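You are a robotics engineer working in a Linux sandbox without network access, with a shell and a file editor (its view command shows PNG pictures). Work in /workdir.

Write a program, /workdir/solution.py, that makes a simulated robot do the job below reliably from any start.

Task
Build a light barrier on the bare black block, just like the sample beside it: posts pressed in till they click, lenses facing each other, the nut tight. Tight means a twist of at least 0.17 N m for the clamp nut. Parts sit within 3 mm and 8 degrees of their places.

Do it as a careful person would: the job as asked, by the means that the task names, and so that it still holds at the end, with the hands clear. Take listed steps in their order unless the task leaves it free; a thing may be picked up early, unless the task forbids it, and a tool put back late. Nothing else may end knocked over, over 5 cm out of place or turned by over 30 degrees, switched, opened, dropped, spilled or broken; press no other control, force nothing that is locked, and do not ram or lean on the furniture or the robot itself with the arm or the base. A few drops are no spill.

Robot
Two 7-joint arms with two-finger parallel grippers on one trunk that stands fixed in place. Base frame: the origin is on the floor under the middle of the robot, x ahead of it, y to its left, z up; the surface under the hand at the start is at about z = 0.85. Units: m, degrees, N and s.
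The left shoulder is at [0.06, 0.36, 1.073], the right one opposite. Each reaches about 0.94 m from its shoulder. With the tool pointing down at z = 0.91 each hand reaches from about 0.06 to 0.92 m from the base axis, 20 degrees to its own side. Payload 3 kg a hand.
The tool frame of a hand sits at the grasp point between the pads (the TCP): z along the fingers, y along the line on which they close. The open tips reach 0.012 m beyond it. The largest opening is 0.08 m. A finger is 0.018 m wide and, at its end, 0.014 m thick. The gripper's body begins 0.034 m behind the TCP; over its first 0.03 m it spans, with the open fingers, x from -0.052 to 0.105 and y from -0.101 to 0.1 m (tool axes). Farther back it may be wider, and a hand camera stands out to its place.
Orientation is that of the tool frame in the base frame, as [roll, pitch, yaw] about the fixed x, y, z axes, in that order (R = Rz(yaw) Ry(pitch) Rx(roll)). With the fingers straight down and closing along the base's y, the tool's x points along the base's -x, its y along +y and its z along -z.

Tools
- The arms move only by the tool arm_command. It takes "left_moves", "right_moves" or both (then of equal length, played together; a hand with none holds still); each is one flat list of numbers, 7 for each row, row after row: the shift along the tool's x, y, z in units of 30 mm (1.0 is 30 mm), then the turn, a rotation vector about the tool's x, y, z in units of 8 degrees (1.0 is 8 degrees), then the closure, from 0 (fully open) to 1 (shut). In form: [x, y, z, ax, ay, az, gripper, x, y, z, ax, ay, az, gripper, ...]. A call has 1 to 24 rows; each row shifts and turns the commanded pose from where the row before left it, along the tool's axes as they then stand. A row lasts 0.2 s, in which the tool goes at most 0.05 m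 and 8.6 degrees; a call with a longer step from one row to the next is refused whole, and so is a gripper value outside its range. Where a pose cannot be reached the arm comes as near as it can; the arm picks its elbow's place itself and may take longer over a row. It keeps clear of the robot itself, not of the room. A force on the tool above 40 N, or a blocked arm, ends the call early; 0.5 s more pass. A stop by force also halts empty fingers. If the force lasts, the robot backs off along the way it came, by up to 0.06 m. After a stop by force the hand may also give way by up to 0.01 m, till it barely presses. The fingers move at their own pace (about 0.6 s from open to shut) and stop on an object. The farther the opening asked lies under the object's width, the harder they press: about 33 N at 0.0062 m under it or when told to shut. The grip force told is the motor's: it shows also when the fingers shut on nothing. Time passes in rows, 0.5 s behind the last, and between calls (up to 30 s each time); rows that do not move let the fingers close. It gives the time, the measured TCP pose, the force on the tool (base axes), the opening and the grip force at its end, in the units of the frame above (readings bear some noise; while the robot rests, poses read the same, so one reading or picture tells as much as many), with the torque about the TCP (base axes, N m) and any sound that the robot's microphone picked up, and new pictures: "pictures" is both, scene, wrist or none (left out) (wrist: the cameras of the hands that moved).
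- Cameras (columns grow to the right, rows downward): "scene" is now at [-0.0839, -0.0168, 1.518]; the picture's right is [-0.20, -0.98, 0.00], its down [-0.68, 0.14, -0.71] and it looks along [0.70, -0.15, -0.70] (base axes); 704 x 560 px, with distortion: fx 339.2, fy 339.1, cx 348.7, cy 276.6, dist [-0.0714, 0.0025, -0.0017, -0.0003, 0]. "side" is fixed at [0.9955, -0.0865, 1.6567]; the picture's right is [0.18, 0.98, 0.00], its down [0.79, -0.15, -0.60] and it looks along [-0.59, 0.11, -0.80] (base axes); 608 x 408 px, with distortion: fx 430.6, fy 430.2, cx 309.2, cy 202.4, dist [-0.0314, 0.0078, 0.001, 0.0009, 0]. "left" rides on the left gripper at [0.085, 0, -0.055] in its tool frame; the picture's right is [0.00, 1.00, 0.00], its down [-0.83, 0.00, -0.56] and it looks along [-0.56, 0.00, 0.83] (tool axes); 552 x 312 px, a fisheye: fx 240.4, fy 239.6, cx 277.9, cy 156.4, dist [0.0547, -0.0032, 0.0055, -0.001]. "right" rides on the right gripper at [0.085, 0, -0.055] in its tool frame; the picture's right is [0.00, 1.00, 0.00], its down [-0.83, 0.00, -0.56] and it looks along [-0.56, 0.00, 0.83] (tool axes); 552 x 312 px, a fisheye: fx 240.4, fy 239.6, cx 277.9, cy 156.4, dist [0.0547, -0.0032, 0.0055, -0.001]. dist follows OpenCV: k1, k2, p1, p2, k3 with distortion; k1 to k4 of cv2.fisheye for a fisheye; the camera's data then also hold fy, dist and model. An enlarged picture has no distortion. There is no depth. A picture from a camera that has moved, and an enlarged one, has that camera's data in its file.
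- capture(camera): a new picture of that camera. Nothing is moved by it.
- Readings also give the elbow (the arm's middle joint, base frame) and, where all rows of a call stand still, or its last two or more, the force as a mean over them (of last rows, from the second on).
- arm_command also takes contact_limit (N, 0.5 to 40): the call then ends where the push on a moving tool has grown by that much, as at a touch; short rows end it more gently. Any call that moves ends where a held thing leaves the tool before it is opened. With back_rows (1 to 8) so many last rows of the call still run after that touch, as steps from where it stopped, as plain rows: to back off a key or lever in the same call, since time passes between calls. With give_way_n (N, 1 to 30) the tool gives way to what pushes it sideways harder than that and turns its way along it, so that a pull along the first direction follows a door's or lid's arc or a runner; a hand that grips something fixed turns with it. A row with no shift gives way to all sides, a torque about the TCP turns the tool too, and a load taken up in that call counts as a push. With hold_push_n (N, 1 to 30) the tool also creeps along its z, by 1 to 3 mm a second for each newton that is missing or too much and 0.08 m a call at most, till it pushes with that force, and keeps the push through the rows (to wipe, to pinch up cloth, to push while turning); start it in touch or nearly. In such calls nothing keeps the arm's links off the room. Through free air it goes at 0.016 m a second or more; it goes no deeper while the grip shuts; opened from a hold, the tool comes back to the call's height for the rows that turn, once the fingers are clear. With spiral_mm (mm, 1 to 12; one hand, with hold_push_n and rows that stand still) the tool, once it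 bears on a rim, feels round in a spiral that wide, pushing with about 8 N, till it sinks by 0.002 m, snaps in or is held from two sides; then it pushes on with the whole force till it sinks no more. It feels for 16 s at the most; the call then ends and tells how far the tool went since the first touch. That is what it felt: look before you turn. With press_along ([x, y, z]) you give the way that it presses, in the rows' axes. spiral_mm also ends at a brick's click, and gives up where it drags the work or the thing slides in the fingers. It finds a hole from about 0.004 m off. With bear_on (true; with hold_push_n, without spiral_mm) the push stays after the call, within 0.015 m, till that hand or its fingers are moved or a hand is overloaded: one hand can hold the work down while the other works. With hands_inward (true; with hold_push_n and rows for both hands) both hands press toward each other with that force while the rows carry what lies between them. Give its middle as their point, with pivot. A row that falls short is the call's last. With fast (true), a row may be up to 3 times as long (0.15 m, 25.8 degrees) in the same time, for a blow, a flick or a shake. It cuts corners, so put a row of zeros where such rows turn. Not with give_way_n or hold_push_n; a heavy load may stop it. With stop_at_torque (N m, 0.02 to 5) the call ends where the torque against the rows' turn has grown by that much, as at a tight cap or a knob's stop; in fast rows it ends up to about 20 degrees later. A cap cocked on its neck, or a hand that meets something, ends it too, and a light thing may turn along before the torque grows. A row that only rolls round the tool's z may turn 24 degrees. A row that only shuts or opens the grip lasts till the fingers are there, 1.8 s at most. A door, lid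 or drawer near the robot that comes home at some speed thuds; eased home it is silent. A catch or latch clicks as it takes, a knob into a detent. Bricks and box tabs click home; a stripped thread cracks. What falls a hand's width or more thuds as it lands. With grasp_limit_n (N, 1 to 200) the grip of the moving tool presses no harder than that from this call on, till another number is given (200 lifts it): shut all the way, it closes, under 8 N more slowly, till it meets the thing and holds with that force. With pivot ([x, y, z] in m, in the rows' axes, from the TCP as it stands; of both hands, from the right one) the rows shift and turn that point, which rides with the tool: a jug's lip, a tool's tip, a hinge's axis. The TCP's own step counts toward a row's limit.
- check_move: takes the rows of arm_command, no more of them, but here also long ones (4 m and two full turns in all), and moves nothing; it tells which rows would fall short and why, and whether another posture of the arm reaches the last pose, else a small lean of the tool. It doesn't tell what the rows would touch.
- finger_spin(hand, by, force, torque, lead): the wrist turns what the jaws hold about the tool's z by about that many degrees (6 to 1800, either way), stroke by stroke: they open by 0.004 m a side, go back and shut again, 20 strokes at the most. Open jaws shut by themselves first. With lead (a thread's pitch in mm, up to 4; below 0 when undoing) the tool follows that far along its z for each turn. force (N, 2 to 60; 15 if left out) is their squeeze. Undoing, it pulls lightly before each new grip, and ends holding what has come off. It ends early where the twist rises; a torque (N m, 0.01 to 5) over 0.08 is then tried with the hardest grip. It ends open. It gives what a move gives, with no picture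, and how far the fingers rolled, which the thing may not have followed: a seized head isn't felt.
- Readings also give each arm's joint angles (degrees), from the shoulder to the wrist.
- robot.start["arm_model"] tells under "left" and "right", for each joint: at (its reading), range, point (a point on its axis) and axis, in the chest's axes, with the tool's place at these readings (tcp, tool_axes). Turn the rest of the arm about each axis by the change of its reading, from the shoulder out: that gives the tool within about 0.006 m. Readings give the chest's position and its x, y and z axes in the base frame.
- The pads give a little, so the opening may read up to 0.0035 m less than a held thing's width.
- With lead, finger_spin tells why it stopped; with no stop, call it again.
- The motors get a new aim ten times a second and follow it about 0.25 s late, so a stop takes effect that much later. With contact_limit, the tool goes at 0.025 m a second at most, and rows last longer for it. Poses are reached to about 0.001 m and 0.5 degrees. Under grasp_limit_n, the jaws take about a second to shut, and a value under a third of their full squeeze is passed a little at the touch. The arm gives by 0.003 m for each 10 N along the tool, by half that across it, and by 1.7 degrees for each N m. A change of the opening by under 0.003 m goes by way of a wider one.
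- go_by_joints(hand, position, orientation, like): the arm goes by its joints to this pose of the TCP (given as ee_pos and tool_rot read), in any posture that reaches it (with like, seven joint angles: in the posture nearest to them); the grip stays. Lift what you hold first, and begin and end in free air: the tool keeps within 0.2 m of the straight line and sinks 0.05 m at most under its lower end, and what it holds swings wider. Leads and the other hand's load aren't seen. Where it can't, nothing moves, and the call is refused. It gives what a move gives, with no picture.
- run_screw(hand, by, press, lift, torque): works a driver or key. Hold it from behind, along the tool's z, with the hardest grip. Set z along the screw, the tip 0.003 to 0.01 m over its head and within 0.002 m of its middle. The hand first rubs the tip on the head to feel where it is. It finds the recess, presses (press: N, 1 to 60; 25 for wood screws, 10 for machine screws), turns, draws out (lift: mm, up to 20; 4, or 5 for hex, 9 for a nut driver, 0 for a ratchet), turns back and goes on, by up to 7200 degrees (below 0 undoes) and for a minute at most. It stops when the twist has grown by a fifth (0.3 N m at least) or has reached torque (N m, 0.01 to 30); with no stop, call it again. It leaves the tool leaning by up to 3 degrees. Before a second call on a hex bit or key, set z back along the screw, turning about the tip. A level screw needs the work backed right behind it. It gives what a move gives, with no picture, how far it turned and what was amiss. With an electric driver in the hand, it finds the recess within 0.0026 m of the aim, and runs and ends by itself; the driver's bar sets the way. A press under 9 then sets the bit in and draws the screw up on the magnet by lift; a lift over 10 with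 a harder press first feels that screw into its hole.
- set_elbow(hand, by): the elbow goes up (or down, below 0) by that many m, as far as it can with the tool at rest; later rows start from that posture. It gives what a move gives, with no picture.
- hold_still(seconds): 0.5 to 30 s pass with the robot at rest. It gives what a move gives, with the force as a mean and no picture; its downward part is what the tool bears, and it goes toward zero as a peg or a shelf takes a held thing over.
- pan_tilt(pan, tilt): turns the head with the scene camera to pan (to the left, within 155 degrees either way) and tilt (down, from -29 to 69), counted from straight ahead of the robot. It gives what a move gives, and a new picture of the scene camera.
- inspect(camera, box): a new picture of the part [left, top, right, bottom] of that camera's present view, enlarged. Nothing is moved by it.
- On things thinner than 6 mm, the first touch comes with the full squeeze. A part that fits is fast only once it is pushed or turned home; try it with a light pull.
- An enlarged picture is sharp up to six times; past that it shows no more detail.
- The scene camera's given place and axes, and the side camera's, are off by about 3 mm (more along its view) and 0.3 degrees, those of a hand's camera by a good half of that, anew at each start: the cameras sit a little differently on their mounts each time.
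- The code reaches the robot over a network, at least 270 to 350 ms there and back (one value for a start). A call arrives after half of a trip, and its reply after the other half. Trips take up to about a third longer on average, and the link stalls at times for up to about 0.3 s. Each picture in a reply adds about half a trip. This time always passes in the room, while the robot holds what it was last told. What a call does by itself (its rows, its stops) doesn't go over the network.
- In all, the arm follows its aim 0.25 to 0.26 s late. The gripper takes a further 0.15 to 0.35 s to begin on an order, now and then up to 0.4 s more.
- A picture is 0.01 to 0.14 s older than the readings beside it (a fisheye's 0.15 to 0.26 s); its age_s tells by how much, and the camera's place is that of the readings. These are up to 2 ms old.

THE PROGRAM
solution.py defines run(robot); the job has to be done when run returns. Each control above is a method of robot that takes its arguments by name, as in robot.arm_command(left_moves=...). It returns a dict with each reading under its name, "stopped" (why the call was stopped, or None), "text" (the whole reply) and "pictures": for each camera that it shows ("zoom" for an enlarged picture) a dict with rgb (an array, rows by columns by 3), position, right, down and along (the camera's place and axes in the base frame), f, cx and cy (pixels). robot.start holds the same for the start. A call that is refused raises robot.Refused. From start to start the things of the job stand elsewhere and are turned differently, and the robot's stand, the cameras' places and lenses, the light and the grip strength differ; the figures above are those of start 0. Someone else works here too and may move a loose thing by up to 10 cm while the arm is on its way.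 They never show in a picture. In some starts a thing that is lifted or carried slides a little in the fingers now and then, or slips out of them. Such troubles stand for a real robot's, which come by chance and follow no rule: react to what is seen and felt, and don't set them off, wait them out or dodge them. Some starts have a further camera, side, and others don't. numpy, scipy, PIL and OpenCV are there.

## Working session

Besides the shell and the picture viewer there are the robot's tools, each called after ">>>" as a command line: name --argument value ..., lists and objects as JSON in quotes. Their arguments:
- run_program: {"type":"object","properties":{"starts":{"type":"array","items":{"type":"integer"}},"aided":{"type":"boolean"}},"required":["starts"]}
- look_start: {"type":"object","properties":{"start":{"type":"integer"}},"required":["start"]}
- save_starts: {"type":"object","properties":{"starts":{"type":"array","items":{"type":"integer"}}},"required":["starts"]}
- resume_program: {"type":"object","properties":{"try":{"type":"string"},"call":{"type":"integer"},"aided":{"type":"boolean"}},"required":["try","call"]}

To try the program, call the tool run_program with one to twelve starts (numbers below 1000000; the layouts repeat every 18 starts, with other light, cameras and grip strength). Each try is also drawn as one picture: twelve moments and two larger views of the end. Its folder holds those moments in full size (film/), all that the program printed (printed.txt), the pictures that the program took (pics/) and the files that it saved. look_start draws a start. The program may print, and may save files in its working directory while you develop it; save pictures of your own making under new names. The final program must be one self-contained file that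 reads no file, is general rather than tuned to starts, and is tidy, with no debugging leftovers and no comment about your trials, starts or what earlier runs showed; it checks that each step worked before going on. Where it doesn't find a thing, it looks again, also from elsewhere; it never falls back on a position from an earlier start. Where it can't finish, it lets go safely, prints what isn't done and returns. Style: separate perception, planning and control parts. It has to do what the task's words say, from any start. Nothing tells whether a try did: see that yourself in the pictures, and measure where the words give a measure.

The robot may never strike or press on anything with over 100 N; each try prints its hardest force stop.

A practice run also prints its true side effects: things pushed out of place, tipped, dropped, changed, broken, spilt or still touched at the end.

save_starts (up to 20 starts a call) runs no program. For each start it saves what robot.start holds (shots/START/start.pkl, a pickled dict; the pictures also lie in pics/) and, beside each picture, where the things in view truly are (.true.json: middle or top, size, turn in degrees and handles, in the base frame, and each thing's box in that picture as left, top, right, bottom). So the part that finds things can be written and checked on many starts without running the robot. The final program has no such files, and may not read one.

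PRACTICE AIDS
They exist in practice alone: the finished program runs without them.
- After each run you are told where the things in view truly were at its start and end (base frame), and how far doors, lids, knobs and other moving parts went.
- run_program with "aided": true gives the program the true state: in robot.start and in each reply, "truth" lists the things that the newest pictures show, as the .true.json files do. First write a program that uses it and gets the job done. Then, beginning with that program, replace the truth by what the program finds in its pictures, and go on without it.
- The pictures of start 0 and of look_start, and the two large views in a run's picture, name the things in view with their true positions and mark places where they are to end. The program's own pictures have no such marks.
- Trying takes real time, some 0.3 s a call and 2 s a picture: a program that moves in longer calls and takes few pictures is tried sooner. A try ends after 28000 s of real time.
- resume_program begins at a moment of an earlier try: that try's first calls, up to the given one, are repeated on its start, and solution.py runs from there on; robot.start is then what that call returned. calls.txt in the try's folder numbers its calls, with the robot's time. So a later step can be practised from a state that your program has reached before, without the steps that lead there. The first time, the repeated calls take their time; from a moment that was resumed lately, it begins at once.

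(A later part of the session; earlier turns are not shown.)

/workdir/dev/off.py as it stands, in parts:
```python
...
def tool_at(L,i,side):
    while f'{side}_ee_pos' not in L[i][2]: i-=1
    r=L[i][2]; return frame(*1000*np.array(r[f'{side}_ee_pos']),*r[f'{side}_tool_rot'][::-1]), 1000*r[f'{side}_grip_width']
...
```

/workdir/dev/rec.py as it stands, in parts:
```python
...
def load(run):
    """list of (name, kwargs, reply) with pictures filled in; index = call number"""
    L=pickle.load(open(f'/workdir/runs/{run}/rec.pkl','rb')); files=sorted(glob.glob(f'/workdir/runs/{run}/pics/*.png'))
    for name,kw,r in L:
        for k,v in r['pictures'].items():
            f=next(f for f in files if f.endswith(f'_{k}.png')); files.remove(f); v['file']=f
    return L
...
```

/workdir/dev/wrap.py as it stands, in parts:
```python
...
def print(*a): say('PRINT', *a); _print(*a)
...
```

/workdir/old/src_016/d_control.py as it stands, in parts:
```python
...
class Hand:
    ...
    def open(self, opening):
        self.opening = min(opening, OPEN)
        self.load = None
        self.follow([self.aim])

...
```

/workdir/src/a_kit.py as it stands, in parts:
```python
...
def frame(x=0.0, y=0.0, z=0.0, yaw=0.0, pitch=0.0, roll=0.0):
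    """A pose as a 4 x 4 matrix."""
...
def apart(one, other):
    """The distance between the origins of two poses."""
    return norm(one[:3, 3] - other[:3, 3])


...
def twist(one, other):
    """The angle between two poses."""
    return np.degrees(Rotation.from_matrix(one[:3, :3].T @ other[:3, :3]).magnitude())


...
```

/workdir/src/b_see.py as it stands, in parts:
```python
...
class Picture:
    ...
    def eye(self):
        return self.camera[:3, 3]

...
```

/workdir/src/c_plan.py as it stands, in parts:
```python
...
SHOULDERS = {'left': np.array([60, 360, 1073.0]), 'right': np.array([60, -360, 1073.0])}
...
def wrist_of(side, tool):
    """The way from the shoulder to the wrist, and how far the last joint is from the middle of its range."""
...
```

>>> run_program --starts '[6,0,135,149,132,28,16,177]' --aided true

```text
start 6: the program ran to its end; ended at 892 s after 451 calls; force stops 0; side effects: none; picture: runs/032_start6/film.png
truly, at the start (base frame, m): barrier block middle [0.677, 0.075, 0.884], turned -54.0 degrees; sender head middle [0.701, -0.082, 0.86], turned -69.0 degrees; receiver head middle [0.851, -0.073, 0.86], turned 9.0 degrees; fibre amplifier middle [0.485, -0.001, 0.859], turned 111.0 degrees; clamp strap middle [0.659, -0.143, 0.854], turned 164.0 degrees; acrylic post middle [0.735, -0.038, 0.888], turned -48.0 degrees; acrylic post middle [0.767, -0.074, 0.888], turned -48.0 degrees; clamp nut middle [0.629, -0.03, 0.857], turned 173.0 degrees; controller power switch middle [0.805, 0.382, 0.973], turned to 18.0 degrees (shut -18.0, open 18.0); sample barrier middle [0.551, 0.049, 0.9], turned -45.0 degrees; zero button middle [0.873, 0.308, 0.959], slid to -0.0 (shut 0.0, open 0.003); gate cable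 plug middle [0.759, 0.314, 0.878], turned -45.0 degrees; seat cable plug middle [0.807, 0.266, 0.878], turned -45.0 degrees; bulb test button middle [0.919, 0.262, 0.959], slid to -0.0 (shut 0.0, open 0.003); holder cable plug middle [0.854, 0.218, 0.878], turned -45.0 degrees; post holder middle [0.751, -0.056, 0.86], turned -48.0 degrees
truly, at the end (base frame, m): barrier block middle [0.683, 0.045, 0.884], turned -57.0 degrees; sender head middle [0.682, 0.088, 0.94], turned -57.0 degrees; receiver head middle [0.722, 0.027, 0.94], turned 123.0 degrees; fibre amplifier middle [0.655, 0.056, 0.887], turned -57.0 degrees; clamp strap middle [0.68, 0.018, 0.9], turned -57.0 degrees; acrylic post middle [0.68, 0.091, 0.909], turned -57.0 degrees; acrylic post middle [0.723, 0.024, 0.909], turned -57.0 degrees; clamp nut middle [0.677, 0.021, 0.912], turned 152.0 degrees
truly, parts that move: controller power switch turns from -18 (shut) to 18 (open) degrees: 18 at the start, 18 to 18 on the way, 18 at the end; zero button slides from 0 (shut) to 3 (open) mm: -0 at the start, -0 to -0 on the way, -0 at the end; bulb test button slides from 0 (shut) to 3 (open) mm: -0 at the start, -0 to -0 on the way, -0 at the end; sprung fixture plate slides from 0 (shut) to 4 (open) mm: -0 at the start, -0 to -0 on the way, -0 at the end
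Trying again: the clamp nut has to be taken hold of anew.
Trying again: the receiver head slipped out of the fingers.
The light barrier is built.
t 891.5 calls 451

start 0: the program ran to its end; ended at 682 s after 363 calls; force stops 0; side effects: none; picture: runs/032_start0/film.png
truly, at the start (base frame, m): barrier block middle [0.491, 0.044, 0.884], turned -136.0 degrees; sender head middle [0.521, -0.072, 0.86], turned -3.0 degrees; receiver head middle [0.731, -0.104, 0.86], turned 8.0 degrees; fibre amplifier middle [0.297, 0.101, 0.859], turned -91.0 degrees; clamp strap middle [0.351, 0.044, 0.854], turned -20.0 degrees; acrylic post middle [0.607, -0.013, 0.888], turned -45.0 degrees; acrylic post middle [0.641, -0.046, 0.888], turned -45.0 degrees; clamp nut middle [0.453, -0.08, 0.857], turned -53.0 degrees; controller power switch middle [0.664, 0.382, 0.973], turned to 18.0 degrees (shut -18.0, open 18.0); zero button middle [0.732, 0.308, 0.959], slid to -0.0 (shut 0.0, open 0.003); bulb test button middle [0.778, 0.262, 0.959], slid to -0.0 (shut 0.0, open 0.003); seat cable plug middle [0.665, 0.266, 0.878], turned -45.0 degrees; gate cable plug middle [0.618, 0.314, 0.878], turned -45.0 degrees; holder cable plug middle [0.713, 0.218, 0.878], turned -45.0 degrees; post holder middle [0.624, -0.03, 0.86], turned -45.0 degrees; sample barrier middle [0.389, 0.215, 0.9], turned -58.0 degrees
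truly, at the end (base frame, m): barrier block middle [0.491, 0.044, 0.884], turned -136.0 degrees; sender head middle [0.532, 0.053, 0.94], turned -136.0 degrees; receiver head middle [0.48, 0.003, 0.94], turned 44.0 degrees; fibre amplifier middle [0.496, 0.073, 0.887], turned -136.0 degrees; clamp strap middle [0.464, 0.042, 0.9], turned -138.0 degrees; acrylic post middle [0.477, 0.0, 0.909], turned -136.0 degrees; acrylic post middle [0.535, 0.055, 0.909], turned 44.0 degrees; clamp nut middle [0.466, 0.045, 0.912], turned -50.0 degrees; controller power switch middle [0.664, 0.382, 0.973], turned to 18.0 degrees (shut -18.0, open 18.0); sample barrier middle [0.389, 0.215, 0.9], turned -58.0 degrees; gate cable plug middle [0.618, 0.314, 0.878], turned -45.0 degrees; zero button middle [0.732, 0.308, 0.959], slid to -0.0 (shut 0.0, open 0.003); seat cable plug middle [0.665, 0.266, 0.878], turned -45.0 degrees
truly, parts that move: controller power switch turns from -18 (shut) to 18 (open) degrees: 18 at the start, 18 to 18 on the way, 18 at the end; zero button slides from 0 (shut) to 3 (open) mm: -0 at the start, -0 to -0 on the way, -0 at the end; bulb test button slides from 0 (shut) to 3 (open) mm: -0 at the start, -0 to -0 on the way, -0 at the end; sprung fixture plate slides from 0 (shut) to 4 (open) mm: -0 at the start, -0 to -0 on the way, -0 at the end
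Trying again: the amplifier slipped out of the fingers.
The light barrier is built.
t 681.8 calls 363

start 135: the program ran to its end; ended at 695 s after 386 calls; force stops 0; side effects: none; picture: runs/032_start135/film.png
truly, at the start (base frame, m): barrier block middle [0.664, 0.133, 0.884], turned -45.0 degrees; sender head middle [0.629, 0.003, 0.86], turned -44.0 degrees; receiver head middle [0.509, 0.102, 0.86], turned -103.0 degrees; fibre amplifier middle [0.513, 0.176, 0.859], turned -70.0 degrees; clamp strap middle [0.723, -0.05, 0.854], turned -39.0 degrees; acrylic post middle [0.738, 0.03, 0.888], turned -13.0 degrees; acrylic post middle [0.785, 0.019, 0.888], turned -13.0 degrees; clamp nut middle [0.574, 0.05, 0.857], turned -50.0 degrees; sample barrier middle [0.565, 0.281, 0.9], turned -35.0 degrees; controller power switch middle [0.805, 0.452, 0.973], turned to 18.0 degrees (shut -18.0, open 18.0); post holder middle [0.761, 0.024, 0.86], turned -13.0 degrees; gate cable plug middle [0.759, 0.385, 0.878], turned -45.0 degrees; zero button middle [0.873, 0.379, 0.959], slid to -0.0 (shut 0.0, open 0.003); seat cable plug middle [0.807, 0.337, 0.878], turned -45.0 degrees; bulb test button middle [0.919, 0.333, 0.959], slid to -0.0 (shut 0.0, open 0.003); holder cable plug middle [0.854, 0.289, 0.878], turned -45.0 degrees
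truly, at the end (base frame, m): barrier block middle [0.664, 0.133, 0.884], turned -46.0 degrees; sender head middle [0.654, 0.174, 0.94], turned -45.0 degrees; receiver head middle [0.706, 0.123, 0.94], turned 134.0 degrees; fibre amplifier middle [0.634, 0.138, 0.887], turned -46.0 degrees; clamp strap middle [0.666, 0.106, 0.9], turned -46.0 degrees; acrylic post middle [0.652, 0.177, 0.909], turned -46.0 degrees; acrylic post middle [0.708, 0.12, 0.909], turned 134.0 degrees; clamp nut middle [0.663, 0.108, 0.912], turned -78.0 degrees; sample barrier middle [0.565, 0.281, 0.9], turned -35.0 degrees
truly, parts that move: controller power switch turns from -18 (shut) to 18 (open) degrees: 18 at the start, 18 to 18 on the way, 18 at the end; zero button slides from 0 (shut) to 3 (open) mm: -0 at the start, -0 to -0 on the way, -0 at the end; bulb test button slides from 0 (shut) to 3 (open) mm: -0 at the start, -0 to -0 on the way, -0 at the end
Trying again: the clamp strap is not where it was.
The light barrier is built.
t 694.9 calls 386

start 149: the program ran to its end; ended at 621 s after 329 calls; force stops 0; side effects: none; picture: runs/032_start149/film.png
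truly, at the start (base frame, m): barrier block middle [0.535, 0.151, 0.884], turned -51.0 degrees; sender head middle [0.407, 0.031, 0.86], turned -29.0 degrees; receiver head middle [0.437, 0.074, 0.86], turned -18.0 degrees; fibre amplifier middle [0.324, 0.134, 0.859], turned -58.0 degrees; clamp strap middle [0.294, 0.185, 0.854], turned 36.0 degrees; acrylic post middle [0.652, 0.05, 0.888], turned -21.0 degrees; acrylic post middle [0.696, 0.032, 0.888], turned -21.0 degrees; clamp nut middle [0.489, -0.018, 0.857], turned -177.0 degrees; controller power switch middle [0.664, 0.452, 0.973], turned to 18.0 degrees (shut -18.0, open 18.0); post holder middle [0.674, 0.041, 0.86], turned -21.0 degrees; sample barrier middle [0.394, 0.26, 0.9], turned -37.0 degrees; gate cable plug middle [0.618, 0.385, 0.878], turned -45.0 degrees; zero button middle [0.732, 0.379, 0.959], slid to -0.0 (shut 0.0, open 0.003); seat cable plug middle [0.665, 0.337, 0.878], turned -45.0 degrees; gate sensor cable middle [0.817, 0.056, 0.857]; bulb test button middle [0.778, 0.333, 0.959], slid to -0.0 (shut 0.0, open 0.003)
truly, at the end (base frame, m): barrier block middle [0.535, 0.15, 0.884], turned -51.0 degrees; sender head middle [0.529, 0.193, 0.94], turned -51.0 degrees; receiver head middle [0.575, 0.135, 0.94], turned 129.0 degrees; fibre amplifier middle [0.506, 0.159, 0.887], turned -51.0 degrees; clamp strap middle [0.534, 0.123, 0.9], turned -51.0 degrees; acrylic post middle [0.577, 0.133, 0.909], turned -52.0 degrees; acrylic post middle [0.527, 0.195, 0.909], turned -50.0 degrees; clamp nut middle [0.532, 0.126, 0.912], turned 154.0 degrees; sample barrier middle [0.394, 0.26, 0.9], turned -37.0 degrees; controller power switch middle [0.664, 0.452, 0.973], turned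 to 18.0 degrees (shut -18.0, open 18.0); gate cable plug middle [0.618, 0.385, 0.878], turned -45.0 degrees; seat cable plug middle [0.665, 0.337, 0.878], turned -45.0 degrees; zero button middle [0.732, 0.379, 0.959], slid to -0.0 (shut 0.0, open 0.003)
truly, parts that move: controller power switch turns from -18 (shut) to 18 (open) degrees: 18 at the start, 18 to 18 on the way, 18 at the end; zero button slides from 0 (shut) to 3 (open) mm: -0 at the start, -0 to -0 on the way, -0 at the end; bulb test button slides from 0 (shut) to 3 (open) mm: -0 at the start, -0 to -0 on the way, -0 at the end
The light barrier is built.
t 620.8 calls 329

start 132: the program ran to its end; ended at 903 s after 445 calls; force stops 0; side effects: none; picture: runs/032_start132/film.png
truly, at the start (base frame, m): barrier block middle [0.677, 0.075, 0.884], turned -54.0 degrees; sender head middle [0.701, -0.082, 0.86], turned -69.0 degrees; receiver head middle [0.851, -0.073, 0.86], turned 9.0 degrees; fibre amplifier middle [0.485, -0.001, 0.859], turned 111.0 degrees; clamp strap middle [0.659, -0.143, 0.854], turned 164.0 degrees; acrylic post middle [0.735, -0.038, 0.888], turned -48.0 degrees; acrylic post middle [0.767, -0.074, 0.888], turned -48.0 degrees; clamp nut middle [0.629, -0.03, 0.857], turned 173.0 degrees; sample barrier middle [0.551, 0.049, 0.9], turned -45.0 degrees; post holder middle [0.751, -0.056, 0.86], turned -48.0 degrees; gate cable plug middle [0.759, 0.314, 0.878], turned -45.0 degrees; controller power switch middle [0.805, 0.382, 0.973], turned to 18.0 degrees (shut -18.0, open 18.0); seat cable plug middle [0.807, 0.266, 0.878], turned -45.0 degrees; zero button middle [0.873, 0.308, 0.959], slid to -0.0 (shut 0.0, open 0.003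); holder cable plug middle [0.854, 0.218, 0.878], turned -45.0 degrees
truly, at the end (base frame, m): barrier block middle [0.676, 0.075, 0.884], turned -55.0 degrees; sender head middle [0.673, 0.117, 0.94], turned -54.0 degrees; receiver head middle [0.716, 0.058, 0.94], turned 125.0 degrees; fibre amplifier middle [0.648, 0.085, 0.887], turned -55.0 degrees; clamp strap middle [0.674, 0.048, 0.9], turned -55.0 degrees; acrylic post middle [0.671, 0.12, 0.909], turned -54.0 degrees; acrylic post middle [0.717, 0.055, 0.909], turned -55.0 degrees; clamp nut middle [0.671, 0.051, 0.912], turned 167.0 degrees
truly, parts that move: controller power switch turns from -18 (shut) to 18 (open) degrees: 18 at the start, 18 to 18 on the way, 18 at the end; zero button slides from 0 (shut) to 3 (open) mm: -0 at the start, -0 to -0 on the way, -0 at the end; bulb test button slides from 0 (shut) to 3 (open) mm: -0 at the start, -0 to -0 on the way, -0 at the end; sprung fixture plate slides from 0 (shut) to 4 (open) mm: -0 at the start, -0 to -0 on the way, -0 at the end
Trying again: the amplifier slipped out of the fingers.
Trying again: the amplifier has to be taken hold of anew.
Trying again: the right arm cannot take the amplifier that way.
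Trying again: the amplifier slipped out of the fingers.
The light barrier is built.
t 902.6 calls 445

start 28: the program ran to its end; ended at 713 s after 359 calls; force stops 0; side effects: none; picture: runs/032_start28/film.png
truly, at the start (base frame, m): barrier block middle [0.573, 0.123, 0.884], turned -137.0 degrees; sender head middle [0.805, -0.103, 0.86], turned 84.0 degrees; receiver head middle [0.623, -0.068, 0.86], turned -100.0 degrees; fibre amplifier middle [0.519, -0.058, 0.859], turned 51.0 degrees; clamp strap middle [0.609, 0.006, 0.854], turned 119.0 degrees; acrylic post middle [0.738, 0.014, 0.888], turned -84.0 degrees; acrylic post middle [0.743, -0.034, 0.888], turned -84.0 degrees; clamp nut middle [0.479, 0.037, 0.857], turned -29.0 degrees; sample barrier middle [0.463, 0.217, 0.9], turned -37.0 degrees; controller power switch middle [0.735, 0.381, 0.973], turned to 18.0 degrees (shut -18.0, open 18.0); gate cable plug middle [0.688, 0.314, 0.878], turned -45.0 degrees; seat cable plug middle [0.736, 0.266, 0.878], turned -45.0 degrees; zero button middle [0.803, 0.308, 0.959], slid to -0.0 (shut 0.0, open 0.003); holder cable plug middle [0.784, 0.218, 0.878], turned -45.0 degrees; bulb test button middle [0.849, 0.262, 0.959], slid to -0.0 (shut 0.0, open 0.003); post holder middle [0.741, -0.01, 0.86], turned -84.0 degrees
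truly, at the end (base frame, m): barrier block middle [0.572, 0.123, 0.884], turned -137.0 degrees; sender head middle [0.614, 0.131, 0.94], turned -138.0 degrees; receiver head middle [0.561, 0.082, 0.94], turned 42.0 degrees; fibre amplifier middle [0.579, 0.152, 0.887], turned -137.0 degrees; clamp strap middle [0.545, 0.122, 0.9], turned -138.0 degrees; acrylic post middle [0.617, 0.133, 0.909], turned -137.0 degrees; acrylic post middle [0.558, 0.079, 0.909], turned -138.0 degrees; clamp nut middle [0.548, 0.124, 0.912], turned -46.0 degrees; sample barrier middle [0.463, 0.217, 0.9], turned -37.0 degrees; controller power switch middle [0.735, 0.381, 0.973], turned to 18.0 degrees (shut -18.0, open 18.0); gate cable plug middle [0.688, 0.314, 0.878], turned -45.0 degrees
truly, parts that move: controller power switch turns from -18 (shut) to 18 (open) degrees: 18 at the start, 18 to 18 on the way, 18 at the end; zero button slides from 0 (shut) to 3 (open) mm: -0 at the start, -0 to -0 on the way, -0 at the end; bulb test button slides from 0 (shut) to 3 (open) mm: -0 at the start, -0 to -0 on the way, -0 at the end; sprung fixture plate slides from 0 (shut) to 4 (open) mm: -0 at the start, -0 to -0 on the way, -0 at the end
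Trying again: the right hand did not get to where it should.
The light barrier is built.
t 712.5 calls 359

start 16: the program ran to its end; ended at 704 s after 363 calls; force stops 0; side effects: none; picture: runs/032_start16/film.png
truly, at the start (base frame, m): barrier block middle [0.563, -0.03, 0.884], turned -146.0 degrees; sender head middle [0.443, -0.083, 0.86], turned 180.0 degrees; receiver head middle [0.552, -0.16, 0.86], turned -110.0 degrees; fibre amplifier middle [0.436, -0.012, 0.859], turned 141.0 degrees; clamp strap middle [0.596, -0.241, 0.854], turned 120.0 degrees; acrylic post middle [0.7, -0.063, 0.888], turned -52.0 degrees; acrylic post middle [0.73, -0.101, 0.888], turned -52.0 degrees; clamp nut middle [0.631, -0.15, 0.857], turned -18.0 degrees; controller power switch middle [0.735, 0.311, 0.973], turned to 18.0 degrees (shut -18.0, open 18.0); sample barrier middle [0.459, 0.104, 0.9], turned -58.0 degrees; zero button middle [0.802, 0.237, 0.959], slid to -0.0 (shut 0.0, open 0.003); gate cable plug middle [0.688, 0.243, 0.878], turned -45.0 degrees; seat cable plug middle [0.736, 0.195, 0.878], turned -45.0 degrees; bulb test button middle [0.848, 0.191, 0.959], slid to -0.0 (shut 0.0, open 0.003); holder cable plug middle [0.784, 0.148, 0.878], turned -45.0 degrees; post holder middle [0.715, -0.082, 0.86], turned -52.0 degrees
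truly, at the end (base frame, m): barrier block middle [0.628, -0.024, 0.884], turned -145.0 degrees; sender head middle [0.67, -0.021, 0.94], turned -145.0 degrees; receiver head middle [0.61, -0.063, 0.94], turned 36.0 degrees; fibre amplifier middle [0.638, 0.005, 0.887], turned -146.0 degrees; clamp strap middle [0.6, -0.021, 0.9], turned -144.0 degrees; acrylic post middle [0.608, -0.065, 0.909], turned 35.0 degrees; acrylic post middle [0.673, -0.019, 0.909], turned 35.0 degrees; clamp nut middle [0.603, -0.019, 0.912], turned -31.0 degrees; controller power switch middle [0.735, 0.311, 0.973], turned to 18.0 degrees (shut -18.0, open 18.0); sample barrier middle [0.459, 0.104, 0.9], turned -58.0 degrees
truly, parts that move: controller power switch turns from -18 (shut) to 18 (open) degrees: 18 at the start, 18 to 18 on the way, 18 at the end; zero button slides from 0 (shut) to 3 (open) mm: -0 at the start, -0 to -0 on the way, -0 at the end; bulb test button slides from 0 (shut) to 3 (open) mm: -0 at the start, -0 to -0 on the way, -0 at the end
Trying again: the left hand did not get to where it should.
The light barrier is built.
t 703.2 calls 363

start 177: the program ran to its end; ended at 620 s after 320 calls; force stops 0; side effects: none; picture: runs/032_start177/film.png
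truly, at the start (base frame, m): barrier block middle [0.51, 0.142, 0.884], turned -38.0 degrees; sender head middle [0.359, 0.062, 0.86], turned 125.0 degrees; receiver head middle [0.591, 0.031, 0.86], turned -168.0 degrees; fibre amplifier middle [0.38, 0.003, 0.859], turned 108.0 degrees; clamp strap middle [0.426, 0.078, 0.854], turned -9.0 degrees; acrylic post middle [0.474, 0.025, 0.888], turned -37.0 degrees; acrylic post middle [0.513, -0.004, 0.888], turned -37.0 degrees; clamp nut middle [0.453, -0.053, 0.857], turned 74.0 degrees; controller power switch middle [0.629, 0.417, 0.973], turned to 18.0 degrees (shut -18.0, open 18.0); zero button middle [0.696, 0.343, 0.959], slid to -0.0 (shut 0.0, open 0.003); gate cable plug middle [0.582, 0.349, 0.878], turned -45.0 degrees; post holder middle [0.493, 0.01, 0.86], turned -37.0 degrees; bulb test button middle [0.742, 0.297, 0.959], slid to -0.0 (shut 0.0, open 0.003); seat cable plug middle [0.63, 0.301, 0.878], turned -45.0 degrees; gate sensor cable middle [0.782, 0.021, 0.857]; holder cable plug middle [0.678, 0.254, 0.878], turned -45.0 degrees
truly, at the end (base frame, m): barrier block middle [0.51, 0.141, 0.884], turned -38.0 degrees; sender head middle [0.495, 0.18, 0.94], turned -38.0 degrees; receiver head middle [0.552, 0.136, 0.94], turned 142.0 degrees; fibre amplifier middle [0.479, 0.142, 0.887], turned -38.0 degrees; clamp strap middle [0.515, 0.114, 0.9], turned -38.0 degrees; acrylic post middle [0.555, 0.134, 0.909], turned -38.0 degrees; acrylic post middle [0.492, 0.183, 0.909], turned -38.0 degrees; clamp nut middle [0.512, 0.116, 0.912], turned 78.0 degrees; controller power switch middle [0.629, 0.417, 0.973], turned to 18.0 degrees (shut -18.0, open 18.0); sample barrier middle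 [0.341, 0.221, 0.9], turned -57.0 degrees; gate cable plug middle [0.582, 0.349, 0.878], turned -45.0 degrees; zero button middle [0.696, 0.343, 0.959], slid to -0.0 (shut 0.0, open 0.003); seat cable plug middle [0.63, 0.301, 0.878], turned -45.0 degrees; bulb test button middle [0.742, 0.297, 0.959], slid to -0.0 (shut 0.0, open 0.003)
truly, parts that move: controller power switch turns from -18 (shut) to 18 (open) degrees: 18 at the start, 18 to 18 on the way, 18 at the end; zero button slides from 0 (shut) to 3 (open) mm: -0 at the start, -0 to -0 on the way, -0 at the end; bulb test button slides from 0 (shut) to 3 (open) mm: -0 at the start, -0 to -0 on the way, -0 at the end
The light barrier is built.
t 619.9 calls 320
```

```bash
cd /workdir && grep -h "take_stock" runs/032_*/log.txt | cut -c1-150; for s in 6 16; do echo == $s; grep "locate_block\|camera_mount\|TROUBLE" runs/032_start$s/log.txt | cut -c1-150; done; for s in 28 132; do echo == $s; grep "plan_step\|TROUBLE\|can_reach\|stopped in" runs/032_start$s/log.txt | cut -c1-190 | head -22; done
```

```text
 102.4 #44 take_stock shift [-1.5  1.7  0. ] bare 1663 block [ 0.3 -0.1  0. ] -0.1 ['right', 'left']
  99.2 #44 take_stock shift [ 4.5 -1.4  0. ] bare 1192 block [-0.7  0.5  0. ] -0.4 ['right', 'left']
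 104.5 #44 take_stock shift [4.8 6.1 0. ] bare 1130 block [0.6 0.8 0. ] -0.4 ['right', 'left']
 104.0 #44 take_stock shift [-7.5 -0.5  0. ] bare 1772 block [ 0.6 -0.8  0. ] -0.4 ['right', 'left']
 133.4 #58 take_stock shift [0. 0. 0.] bare 1347 block [-0.2  0.4  0. ] 0.2 ['right', 'left']
 100.9 #44 take_stock shift [-1.6  1.5  0. ] bare 1930 block [ 0.4 -0.6  0. ] 0.5 ['right', 'left']
 102.4 #44 take_stock shift [1. 5. 0.] bare 1512 block [-0.2 -0.4  0. ] -0.4 ['right', 'left']
 116.2 #52 take_stock shift [0. 0. 0.] bare 1159 block [-0.3  0.   0. ] 0.3 ['right', 'left']
== 6
  44.5 #19 locate_block [-0.5 -0.6 -1.1  0.   0.2 -0.1] 0.96 n148 err [-0.  -0.8  0. ] 0.2
  50.1 #21 locate_block [ 0.1  0.6 -1.1  0.1  0.  -0.2] 0.97 n149 err [-1.2  0.7  0. ] 0.2
  53.2 #23 locate_block [ 0.8  0.6 -1.8  0.  -0.   0.1] 0.98 n151 err [-0.7  1.   0. ] 0.4
  59.7 #25 locate_block [-0.3 -0.3 -1.1  0.3 -0.4  0.1] 1.00 n154 err [-0. -1.  0.] 0.0
  62.3 #27 locate_block [-0.6 -0.7 -1.5 -0.2  0.1 -0.1] 0.97 n150 err [-0.1 -0.5  0. ] 0.6
  67.7 #29 locate_block [ 0.1  0.9 -1.7  0.   0.  -0.2] 0.97 n150 err [-1.7  0.5  0. ] 0.3
  70.8 #31 locate_block [ 0.7  0.6 -1.6  0.  -0.   0. ] 0.97 n150 err [-0.7  1.1  0. ] 0.4
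  70.8 #31 fit_camera_mount [-0.8  1.  -1.6  0.1 -0.1  1.3] 0.96
  83.5 #35 locate_block [-0.2 -0.1 -0.1 -0.1  0.3 -0.1] 0.97 n150 err [-0.6 -0.4  0. ] 0.5
  87.9 #37 locate_block [-0.2 -0.1  0.1 -0.1  0.2 -0.2] 0.96 n148 err [ 0.1 -0.9  0. ] 0.3
  92.2 #39 locate_block [ 0.   0.  -0.3  0.  -0.  -0.2] 0.95 n147 err [0.4 0.8 0. ] 0.2
  92.2 #39 fit_camera_mount [ 0.1 -0.9 -0.8 -0.9 -1.2 -0.5] 0.83
 313.8 #148 TROUBLE insert the clamp nut has to be taken hold of anew
 680.5 #341 TROUBLE insert the receiver head slipped out of the fingers
== 16
  45.6 #19 locate_block [-0.5  0.3 -0.5 -0.4  1.6  2.6] 0.19 n29 err [-109.4  -33.     0. ] 98.9
  50.2 #21 locate_block [ 0.3 -0.9 -0.   0.  -0.1 -1.4] 0.24 n37 err [-76.3  32.1   0. ] 9.2
  55.5 #23 locate_block [ 0.3 -1.3 -1.2  0.2 -1.  -3.1] 0.24 n37 err [-33.4 -43.    0. ] -80.8
  59.9 #25 locate_block [ 0.4  0.2  0.2 -2.3  1.8 -0.2] 0.10 n15 err [4.7 4.1 0. ] -144.7
  64.5 #27 locate_block [ 0.8  1.7 -0.5  1.2 -1.1  2.8] 0.21 n32 err [-37.4  58.1   0. ] -79.7
  69.7 #29 locate_block [ 0.3 -0.4  0.4 -1.  -0.9  0.1] 0.20 n31 err [-104.5  -31.6    0. ] -80.1
  73.0 #31 locate_block [ 0.4 -0.1  1.  -0.  -0.5 -0.3] 0.98 n140 err [ 2. -0.  0.] 0.1
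  76.5 #33 locate_block [-0.1  0.4  1.1 -0.  -0.2 -0.1] 0.97 n149 err [1.6 0.  0. ] 0.1
  81.1 #35 locate_block [ 0.5  0.3  1.  -0.2  0.3 -0.2] 0.99 n152 err [-0.4 -0.3  0. ] 0.2
  86.4 #37 locate_block [ 0.2 -0.3  0.7 -0.  -0.1 -0.1] 0.99 n152 err [-0.7  2.2  0. ] 0.1
  86.4 #37 fit_camera_mount [-0.3  1.   2.1  0.2  0.1 -0.2] 0.97
  99.4 #41 locate_block [-0.3  0.   1.   0.  -0.  -0.1] 0.88 n136 err [2.2 0.5 0. ] 0.2
 103.9 #43 locate_block [-0.1 -0.3  0.5  0.   0.  -0.2] 0.94 n145 err [-0.2  2.9  0. ] 0.1
 108.8 #45 locate_block [ 0.4 -0.1  0.9  0.1  0.  -0.1] 0.95 n147 err [-2.4 -0.4  0. ] 0.1
 108.8 #45 fit_camera_mount [-0.8  1.8  2.   0.4  0.6  0. ] 0.92
 213.5 #91 TROUBLE examine_part the left hand did not get to where it should
== 28
 117.9 #51 plan_step amplifier right cost 5.8 lean 0 tilt 12 at [ 0.  0. 23.] 
 178.2 #71 TROUBLE examine_part the right hand did not get to where it should
 206.2 #83 plan_step clamp strap left cost 6.4 lean 0 tilt 0 at [ 8.   0.  13.5] 
 241.9 #103     {'hold_push_n': 6, 'spiral_mm': 2} stopped in row 5 (left hand): it sank and bears again, or is held from two sides; the commanded pose is now the measured one []
 256.5 #112 plan_step clamp nut left cost 2.6 lean 0 tilt 0 at [ 0.  0. 15.] 
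 285.8 #131     {'hold_push_n': 6, 'spiral_mm': 2} stopped in row 5 (left hand): it sank and bears again, or is held from two sides; the commanded pose is now the measured one []
 419.3 #204     {'stop_at_torque': 0.08} stopped in row 12 (left hand): the torque grew by the amount asked; the commanded pose is now the measured one []
 426.5 #210 plan_step post left cost 1.7 lean 0 tilt 0 at [ 0.  0. 34.] 
 452.6 #227     {'hold_push_n': 6, 'spiral_mm': 2} stopped in row 5 (left hand): it sank and bears again, or is held from two sides; the commanded pose is now the measured one ['heard: snap'
 460.7 #232 plan_step post right cost 2.4 lean 0 tilt 0 at [ 0.  0. 36.] 
 503.8 #253     {'hold_push_n': 6, 'spiral_mm': 2} stopped in row 5 (right hand): it sank and bears again, or is held from two sides; the commanded pose is now the measured one ['heard: snap
 522.5 #262 plan_step sender head right cost 4.3 lean 0 tilt 0 at [ 0.  0. 23.] 
 554.5 #279     {'hold_push_n': 6, 'spiral_mm': 2} stopped in row 5 (right hand): it sank and bears again, or is held from two sides; the commanded pose is now the measured one []
 600.2 #298 plan_step receiver head right cost 3.3 lean 0 tilt 0 at [ 0.  0. 23.] 
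 632.7 #319     {'hold_push_n': 6, 'spiral_mm': 2} stopped in row 5 (right hand): it sank and bears again, or is held from two sides; the commanded pose is now the measured one []
 692.0 #348     {'stop_at_torque': 0.28} stopped in row 9 (right hand): the torque grew by the amount asked; the commanded pose is now the measured one []
 702.1 #354     {'stop_at_torque': 0.28} stopped in row 10 (right hand): the torque grew by the amount asked; the commanded pose is now the measured one []
== 132
 115.5 #51 plan_step amplifier right cost 17.7 lean 8 tilt 8 at [-4.5  4.  16.1] RELAY
 149.9 #64     {} stopped in row 11 (right hand): the held thing left the tool; the commanded pose is now the measured one []
 149.9 #64 TROUBLE set_down the amplifier slipped out of the fingers
 159.7 #70 plan_step amplifier right cost 15.9 lean -22 tilt 25 at [15.   0.  22.5] 
 213.8 #93     {'hold_push_n': 6, 'spiral_mm': 2} stopped in row 5 (right hand): it sank and bears again, or is held from two sides; the commanded pose is now the measured one []
 217.3 #98 TROUBLE insert the amplifier has to be taken hold of anew
 253.3 #111 plan_step amplifier right cost 13.2 lean -29 tilt 31 at [15.   0.  22.9] 
 283.6 #116 can_reach NO
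 291.8 #118 TROUBLE pick the right arm cannot take the amplifier that way
 301.2 #123 plan_step amplifier right cost 15.6 lean 22 tilt 25 at [15.   0.  25.5] 
 337.7 #134     {} stopped in row 10 (right hand): the held thing left the tool; the commanded pose is now the measured one ['heard: thud']
 337.7 #134 TROUBLE insert the amplifier slipped out of the fingers
 352.1 #141 plan_step amplifier left cost 7.5 lean 0 tilt 12 at [ 0.  0. 23.] 
 403.0 #162     {'hold_push_n': 6, 'spiral_mm': 2} stopped in row 5 (left hand): it sank and bears again, or is held from two sides; the commanded pose is now the measured one []
 432.6 #177 plan_step clamp strap right cost 4.5 lean 0 tilt 0 at [ 4.   0.  13.5] 
 472.0 #196     {'hold_push_n': 6, 'spiral_mm': 2} stopped in row 5 (right hand): it sank and bears again, or is held from two sides; the commanded pose is now the measured one []
 484.0 #205 plan_step clamp nut right cost 8.3 lean 15 tilt 15 at [-2.  -3.5 21.9] 
 519.3 #225     {'hold_push_n': 6, 'spiral_mm': 2} stopped in row 5 (right hand): it sank and bears again, or is held from two sides; the commanded pose is now the measured one []
 646.8 #297     {'stop_at_torque': 0.08} stopped in row 3 (right hand): the torque grew by the amount asked; the commanded pose is now the measured one []
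 656.3 #303 plan_step post right cost 3.1 lean 0 tilt 0 at [ 0.  0. 44.] 
 679.1 #315     {'hold_push_n': 6, 'spiral_mm': 2} stopped in row 5 (right hand): it sank and bears again, or is held from two sides; the commanded pose is now the measured one ['heard: snap
 686.7 #320 plan_step post right cost 2.1 lean 0 tilt 0 at [ 0.  0. 36.] 
```

```bash
cd /workdir && sed -n '/#51 plan_step/,/#141 plan_step/p' runs/032_start132/log.txt | cut -c1-170; cd dev; cat > t_short.py <<'EOF'
from off import *
for run,i in (('031_start10',73),('032_start28',71),('032_start16',91)):
    L=pickle.load(open(f'/workdir/runs/{run}/rec.pkl','rb'))
    n,kw,r=L[i]; k=[k for k in kw if 'moves' in k][0]; side=k[:-6]
    T=tool_at(L,i-1,side)[0]; T0=T.copy()
    for row in np.reshape(kw[k],(-1,7)):
        S=np.eye(4); S[:3,3]=row[:3]*30; S[:3,:3]=Rotation.from_rotvec(row[3:6]*8,degrees=True).as_matrix(); T=T@S
    P=tool_at(L,i,side)[0]
    print(run,side,len(kw[k])//7,T0[:3,3],T[:3,3],P[:3,3],round(twist(T,P),1),r[f'{side}_joint angles'],r['t']-L[i-1][2]['t'],norm(wrist_of(side,T)[0]),[l for l in r['text'].split('\n') if 'allow' in l or 'short' in l or 'reach' in l])
EOF
python3 t_short.py
```

```text
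 115.5 #51 plan_step amplifier right cost 17.7 lean 8 tilt 8 at [-4.5  4.  16.1] RELAY
 134.0 #54 fit_part yellow [-0.2  0.1  0.  -0.1 -0.   0. ] 1.00 err [-0.5 -0.1  0. ] -0.3
 137.5 #56 fit_part yellow [ 0.4  0.1  0.  -0.1 -0.   0. ] 1.00 err [-0.2  0.   0. ] -0.4
 144.9 #62 pick done
 149.9 #64     {} stopped in row 11 (right hand): the held thing left the tool; the commanded pose is now the measured one []
 149.9 #64 TROUBLE set_down the amplifier slipped out of the fingers
 149.9 #64 PRINT Trying again: the amplifier slipped out of the fingers.
 159.7 #70 locate_part yellow n2 0.84 tilt 180
 159.7 #70 examine_part yellow face 0 tilt 0 err [-0.3  0.1  0. ] 0.3
 159.7 #70 plan_step amplifier right cost 15.9 lean -22 tilt 25 at [15.   0.  22.5] 
 178.5 #73 fit_part yellow [-0.2  0.3  0.  -0.1  0.  -0. ] 0.76 err [-0.5  0.4  0. ] 0.2
 181.1 #75 fit_part yellow [ 0.2 -0.3  0.   0.1  0.   0. ] 0.75 err [-0.3  0.1  0. ] 0.3
 188.0 #81 pick done
 198.4 #85 fit_block [-0.3  0.2 -0.   0.2 -0.   0. ] 0.91 n60 err [-0.7  0.8  0. ] -0.2
 198.4 #86 fit_held yellow [-0.1  0.2  0.9 -0.1 -2.2  0. ] 0.64 err [0.1 0.5 0.4] -0.8 tilt 13
 198.4 #86 examine_load w25.8 true-off [0.1 0.5 0.4] -0.8 tilt 13
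 200.9 #88 fit_held yellow [ 3.8 -0.2 -1.2 -0.1  6.8  0.1] 0.75 err [-0.7  1.3  0.9] 0.7 tilt 13
 200.9 #88 examine_load w25.8 true-off [-0.7  1.3  0.9] 0.7 tilt 13
 213.8 #93     {'hold_push_n': 6, 'spiral_mm': 2} stopped in row 5 (right hand): it sank and bears again, or is held from two sides; the commanded pose is now the measure
 213.8 #93 press (6, 2) snap False z 33.5
 213.8 #94 fit_held yellow [ 0.  -0.2  0.  -0.1 -0.1  0.1] 0.72 err [-0.2  0.4  0.3] 1.3 tilt 13
 213.8 #94 examine_load w25.8 true-off [0.  0.5 0.3] 1.2 tilt 13
 217.3 #97 fit_block [ 0.5  0.  -0.  -0.1 -0.   0. ] 0.93 n65 err [-0.4  0.4  0. ] -0.2
 217.3 #98 fit_held yellow [ 0.3  0.3 -0.5  0.   0.2 -0.1] 0.75 err [0.2 1.2 0.8] 0.7 tilt 13
 217.3 #98 examine_load w25.8 true-off [-0.2  0.9  0.2] 0.9 tilt 13
 217.3 #98 TROUBLE insert the amplifier has to be taken hold of anew
 217.3 #98 PRINT Trying again: the amplifier has to be taken hold of anew.
 230.6 #101 fit_held yellow [-1.1 -0.1  1.2 -0.1 -1.7  0.1] 0.76 err [0.3 0.1 1.2] 0.2 tilt 2
 230.6 #101 examine_load w25.8 true-off [0.3 0.1 1.2] 0.2 tilt 2
 236.3 #104 set_down done
 253.3 #111 locate_part yellow n2 0.74 tilt 180
 253.3 #111 examine_part yellow face 0 tilt 0 err [-0.6 -0.6  0. ] 0.3
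 253.3 #111 plan_step amplifier right cost 13.2 lean -29 tilt 31 at [15.   0.  22.9] 
 283.6 #116 can_reach NO
 291.8 #118 TROUBLE pick the right arm cannot take the amplifier that way
 291.8 #118 PRINT Trying again: the right arm cannot take the amplifier that way.
 301.2 #123 locate_part yellow n2 0.89 tilt 0
 301.2 #123 examine_part yellow face 0 tilt 0 err [-0.6 -0.4  0. ] 0.4
 301.2 #123 plan_step amplifier right cost 15.6 lean 22 tilt 25 at [15.   0.  25.5] 
 327.4 #128 fit_part yellow [ 0.8  0.3  0.  -0.  -0.  -0. ] 0.99 err [ 0.2 -0.1  0. ] 0.4
 330.0 #130 fit_part yellow [ 0.1  0.1  0.  -0.1 -0.  -0. ] 1.00 err [ 0.3 -0.1  0. ] 0.2
 332.9 #132 pick done
 337.7 #134     {} stopped in row 10 (right hand): the held thing left the tool; the commanded pose is now the measured one ['heard: thud']
 337.7 #134 TROUBLE insert the amplifier slipped out of the fingers
 337.7 #134 PRINT Trying again: the amplifier slipped out of the fingers.
 352.1 #141 locate_part yellow n2 0.91 tilt 3
 352.1 #141 examine_part yellow face 0 tilt 0 err [-0.3  0.1  0. ] 0.1
 352.1 #141 plan_step amplifier left cost 7.5 lean 0 tilt 12 at [ 0.  0. 23.] 
031_start10 right 24 [580.9 140.5 934.8] [ 395.49 -313.47 1104.4 ] [ 395.  -312.2 1104.3] 0.4 [-19.8, -44.9, 24.6, 150.6, 16.3, 70.5, -50.1] 5.900000000000006 340.96834729747326 ["right joints allow a turn about the tool's z of: [210.0, -230.0]"]
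032_start28 right 24 [583.3 143.8 935.6] [ 414.79 -318.48 1101.87] [ 412.7 -319.7 1101.1] 0.3 [-18.8, -40.5, 22.5, 149.1, 14.5, 68.0, -51.9] 5.699999999999989 352.54089567949075 ["right joints allow a turn about the tool's z of: [210.0, -230.0]"]Traceback (most recent call last):
  File "/workdir/dev/t_short.py", line 9, in <module>
    print(run,side,len(kw[k])//7,T0[:3,3],T[:3,3],P[:3,3],round(twist(T,P),1),r[f'{side}_joint angles'],r['t']-L[i-1][2]['t'],norm(wrist_of(side,T)[0]),[l for l in r['text'].split('\n') if 'allow' in l or 'short' in l or 'reach' in l])
                                                                                                               ~~~~~~~~~^^^^^
KeyError: 't'
```

```bash
cd /workdir/dev; cat > t_short.py <<'EOF'
from off import *
for run in ('031_start10','032_start28','032_start16','031_start114'):
    L=pickle.load(open(f'/workdir/runs/{run}/rec.pkl','rb'))
    i=[i for i,(n,kw,r) in enumerate(L) if 'spiral_mm' in kw][0]
    side=[k for k in L[i][1] if 'moves' in k][0][:-6]
    print(run,[l for l in L[i][2]['text'].split('\n') if not re.match(r'(left|right|chest|head)[_ ]',l)],[k for k in L[i][2] if not re.match('left|right',k)])
    for j in range(i-3,i+5):
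        r=L[j][2]
        if 't' in r: print('  ',j,L[j][0],r[f'{side}_ee_pos'],r[f'{side}_tool_rot'],r[f'{side}_ft_force'],r[f'{side}_wrist_torque'])
EOF
python3 t_short.py
```

```text
031_start10 ['t: 151.8', 'the right tool went since the first touch: [-0.0011, 0.0006, -0.0001]'] ['stopped', 'text', 't', 'the right tool went since the first touch', 'chest position', 'chest axes', 'head pan, tilt', 'truth', 'pictures']
   66 arm_command [0.576, 0.1459, 0.9113] [-168.0, -0.2, 42.6] [1.1, -0.1, -0.4] [0.02, -0.01, -0.01]
   68 arm_command [0.5775, 0.1455, 0.9115] [-168.0, -0.2, 42.6] [0.4, -0.8, 0.2] [-0.03, -0.02, 0.01]
   69 arm_command [0.5766, 0.1465, 0.9028] [-168.0, -0.8, 42.7] [0.0, -1.3, 4.6] [-0.06, 0.07, 0.01]
   71 arm_command [0.5766, 0.1467, 0.9028] [-168.0, -0.8, 42.7] [0.5, -0.1, 0.3] [-0.02, -0.02, 0.0]
   72 arm_command [0.5809, 0.1405, 0.9348] [-168.0, -0.9, 41.7] [0.1, 0.1, -0.4] [0.0, 0.02, -0.01]
   73 arm_command [0.395, -0.3122, 1.1043] [-177.5, -0.1, -136.8] [-0.6, 1.0, -0.5] [-0.03, 0.01, 0.04]
032_start28 ['t: 168.4', 'the right tool went since the first touch: [0.0001, 0.0006, -0.0003]'] ['stopped', 'text', 't', 'the right tool went since the first touch', 'chest position', 'chest axes', 'head pan, tilt', 'truth', 'pictures']
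   64 arm_command [0.5784, 0.1464, 0.912] [-168.0, 0.1, 42.5] [-0.3, 0.0, 0.0] [-0.01, 0.01, -0.01]
   66 arm_command [0.5769, 0.1462, 0.9123] [-168.0, -1.1, 42.5] [0.7, -0.4, 0.5] [-0.02, 0.0, 0.02]
   67 arm_command [0.5771, 0.1471, 0.9031] [-168.3, -0.2, 42.4] [-5.4, -9.2, 6.5] [-0.21, 0.2, 0.1]
   69 arm_command [0.5771, 0.1469, 0.903] [-168.3, -0.1, 42.5] [-0.3, 0.7, -0.3] [0.02, -0.01, -0.04]
   70 arm_command [0.5833, 0.1438, 0.9356] [-167.9, -0.5, 43.5] [-0.2, -0.1, -0.2] [-0.01, 0.01, 0.01]
   71 arm_command [0.4127, -0.3197, 1.1011] [-178.1, 0.6, -134.5] [0.6, -0.2, 0.2] [0.0, 0.03, -0.01]
032_start16 ['t: 204.2', 'the left tool went since the first touch: [-0.0002, 0.0, -0.0001]'] ['stopped', 'text', 't', 'the left tool went since the first touch', 'chest position', 'chest axes', 'head pan, tilt', 'truth', 'pictures']
   83 arm_command [0.6387, 0.0056, 0.9079] [-179.9, -37.5, -144.5] [0.0, -0.2, 0.0] [0.0, 0.04, -0.02]
   84 arm_command [0.6373, 0.0057, 0.9087] [-179.9, -37.5, -144.5] [-0.3, 0.7, -0.7] [-0.03, 0.0, -0.02]
   85 arm_command [0.6382, 0.0055, 0.909] [-179.9, -37.5, -144.5] [-1.2, -0.9, 0.2] [0.02, 0.04, -0.01]
   86 arm_command [0.638, 0.0054, 0.9013] [-180.0, -37.2, -146.2] [-6.1, 4.8, 6.7] [0.17, 0.09, 0.22]
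   88 arm_command [0.6379, 0.0053, 0.9014] [-180.0, -37.2, -146.1] [0.8, -0.5, -0.4] [-0.01, 0.0, 0.03]
   89 arm_command [0.6386, 0.0043, 0.9345] [180.0, -37.2, -145.6] [-0.8, -0.3, 0.4] [0.04, -0.01, 0.0]
031_start114 ['t: 222.1', 'the left tool went since the first touch: [0.0003, 0.0007, 0.0]'] ['stopped', 'text', 't', 'the left tool went since the first touch', 'chest position', 'chest axes', 'head pan, tilt', 'truth', 'pictures']
   98 arm_command [0.6543, 0.0835, 0.9101] [-168.0, 0.0, 125.3] [-0.2, 0.6, -0.7] [0.0, -0.02, -0.05]
   99 arm_command [0.6544, 0.0831, 0.9115] [-168.0, 0.0, 125.3] [0.1, 0.1, -0.8] [-0.01, 0.02, 0.02]
   100 arm_command [0.6532, 0.0825, 0.9113] [-168.0, 0.0, 125.3] [-0.4, -0.6, -1.3] [0.02, 0.0, -0.04]
   101 arm_command [0.6534, 0.0831, 0.9027] [-167.6, 0.0, 123.5] [-3.3, -2.1, 5.8] [0.06, 0.06, 0.09]
   103 arm_command [0.6533, 0.083, 0.9028] [-167.7, -0.1, 123.4] [-0.5, 0.3, -0.7] [0.02, 0.01, 0.01]
   104 arm_command [0.6602, 0.0899, 0.9344] [-167.7, 0.0, 124.4] [-0.9, -0.7, 0.1] [-0.02, 0.04, 0.01]
   105 arm_command [0.6508, 0.0845, 1.0005] [179.5, -0.2, 109.3] [-0.5, 0.1, -0.5] [-0.02, 0.01, -0.01]
```

```bash
cd /workdir/dev; cat > t_aim.py <<'EOF'
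from off import *
def apply(T,rows):
    for row in np.reshape(rows,(-1,7)):
        S=np.eye(4); S[:3,3]=row[:3]*30; S[:3,:3]=Rotation.from_rotvec(row[3:6]*8,degrees=True).as_matrix(); T=T@S
    return T
for f in sorted(glob.glob('/workdir/runs/0[23]*/rec.pkl')):
    run=f.split('/')[-2]
    if run<'024': continue
    L=pickle.load(open(f,'rb'))
    for side in SHOULDERS:
        k=side+'_moves'; A=B=tool_at(L,0,side)[0]; since=None; errs=[]
        def flush():
            if since and errs: print(run,side,since,'n',len(errs),'max err kept/reset',np.max(errs,0))
        for i,(n,kw,r) in enumerate(L):
            if n=='go_by_joints' and kw['hand']==side:
                flush(); since=None; errs=[]
                A=B=frame(*1000*np.array(kw['position']),*kw['orientation'][::-1]) 
            if n!='arm_command' or k not in kw: continue
            P=tool_at(L,i,side)[0]; A,B=apply(A,kw[k]),apply(B,kw[k])
            if r.get('stopped'):
                flush(); since=None; errs=[]; A=B=P
            elif 'hold_push_n' in kw:
                flush(); errs=[]; since=(i,round(twist(A,P),1)); A=A.copy(); A[:3,3]=P[:3,3]; B=P
            elif since: errs.append((apart(A,P),twist(A,P),apart(B,P),twist(B,P)))
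            elif apart(A,P)>5: print(run,side,i,'drift',apart(A,P).round(1),twist(A,P).round(1),[l for l in r['text'].split('\n') if not re.match(r'(left|right|chest|head)[_ ]',l)])
        flush()
EOF
python3 t_aim.py | cut -c1-260 | head -70
```

```text
024_start0 left (46, np.float64(2.4)) n 21 max err kept/reset [6.65 2.28 4.14 0.66]
024_start0 right (227, np.float64(0.1)) n 13 max err kept/reset [3.66 0.48 3.44 0.46]
024_start11 right 57 drift 5.0 0.3 ['t: 112.3']
024_start11 right (80, np.float64(1.4)) n 14 max err kept/reset [6.39 1.43 4.92 1.08]
024_start11 right 264 drift 5.0 0.1 ['t: 490.7']
024_start13 left 57 drift 5.2 0.2 ['t: 109.6']
024_start13 left 194 drift 5.5 0.2 ['t: 360.2']
024_start13 left (232, np.float64(0.1)) n 23 max err kept/reset [4.52 0.48 4.43 0.53]
024_start14 left (161, np.float64(2.4)) n 82 max err kept/reset [6.8  4.13 6.73 1.81]
024_start5 left (220, np.float64(0.3)) n 18 max err kept/reset [3.06 0.56 3.24 0.46]
024_start8 left (65, np.float64(0.5)) n 17 max err kept/reset [5.88 1.46 6.38 1.51]
024_start8 left (249, np.float64(0.3)) n 13 max err kept/reset [1.95 0.52 3.17 0.57]
030_start103 left (128, np.float64(0.4)) n 64 max err kept/reset [6.03 0.68 6.03 0.78]
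030_start132 right (56, np.float64(0.3)) n 5 max err kept/reset [1.3  0.39 2.6  0.3 ]
030_start135 left (107, np.float64(1.3)) n 26 max err kept/reset [8.08 3.2  7.54 1.97]
030_start135 right 26 drift 6.2 0.2 ['t: 60.5']
030_start142 right (127, np.float64(0.4)) n 72 max err kept/reset [3.65 1.11 3.65 0.86]
031_start10 right (69, np.float64(0.4)) n 4 max err kept/reset [13.55  1.24 13.59  1.36]
031_start114 left (101, np.float64(2.0)) n 6 max err kept/reset [10.67  2.07  8.61  1.3 ]
032_start0 left 34 drift 5.4 0.5 ['t: 85.2']
032_start132 right 136 drift 6.5 0.5 ['t: 343.3']
032_start135 left 48 drift 6.5 0.2 ['t: 116.4']
032_start149 right 190 drift 6.5 0.7 ['t: 382.0']
032_start16 left (86, np.float64(1.7)) n 3 max err kept/reset [7.9  1.56 8.08 0.6 ]
032_start28 right (67, np.float64(0.8)) n 4 max err kept/reset [10.24  1.15 13.46  1.32]
```

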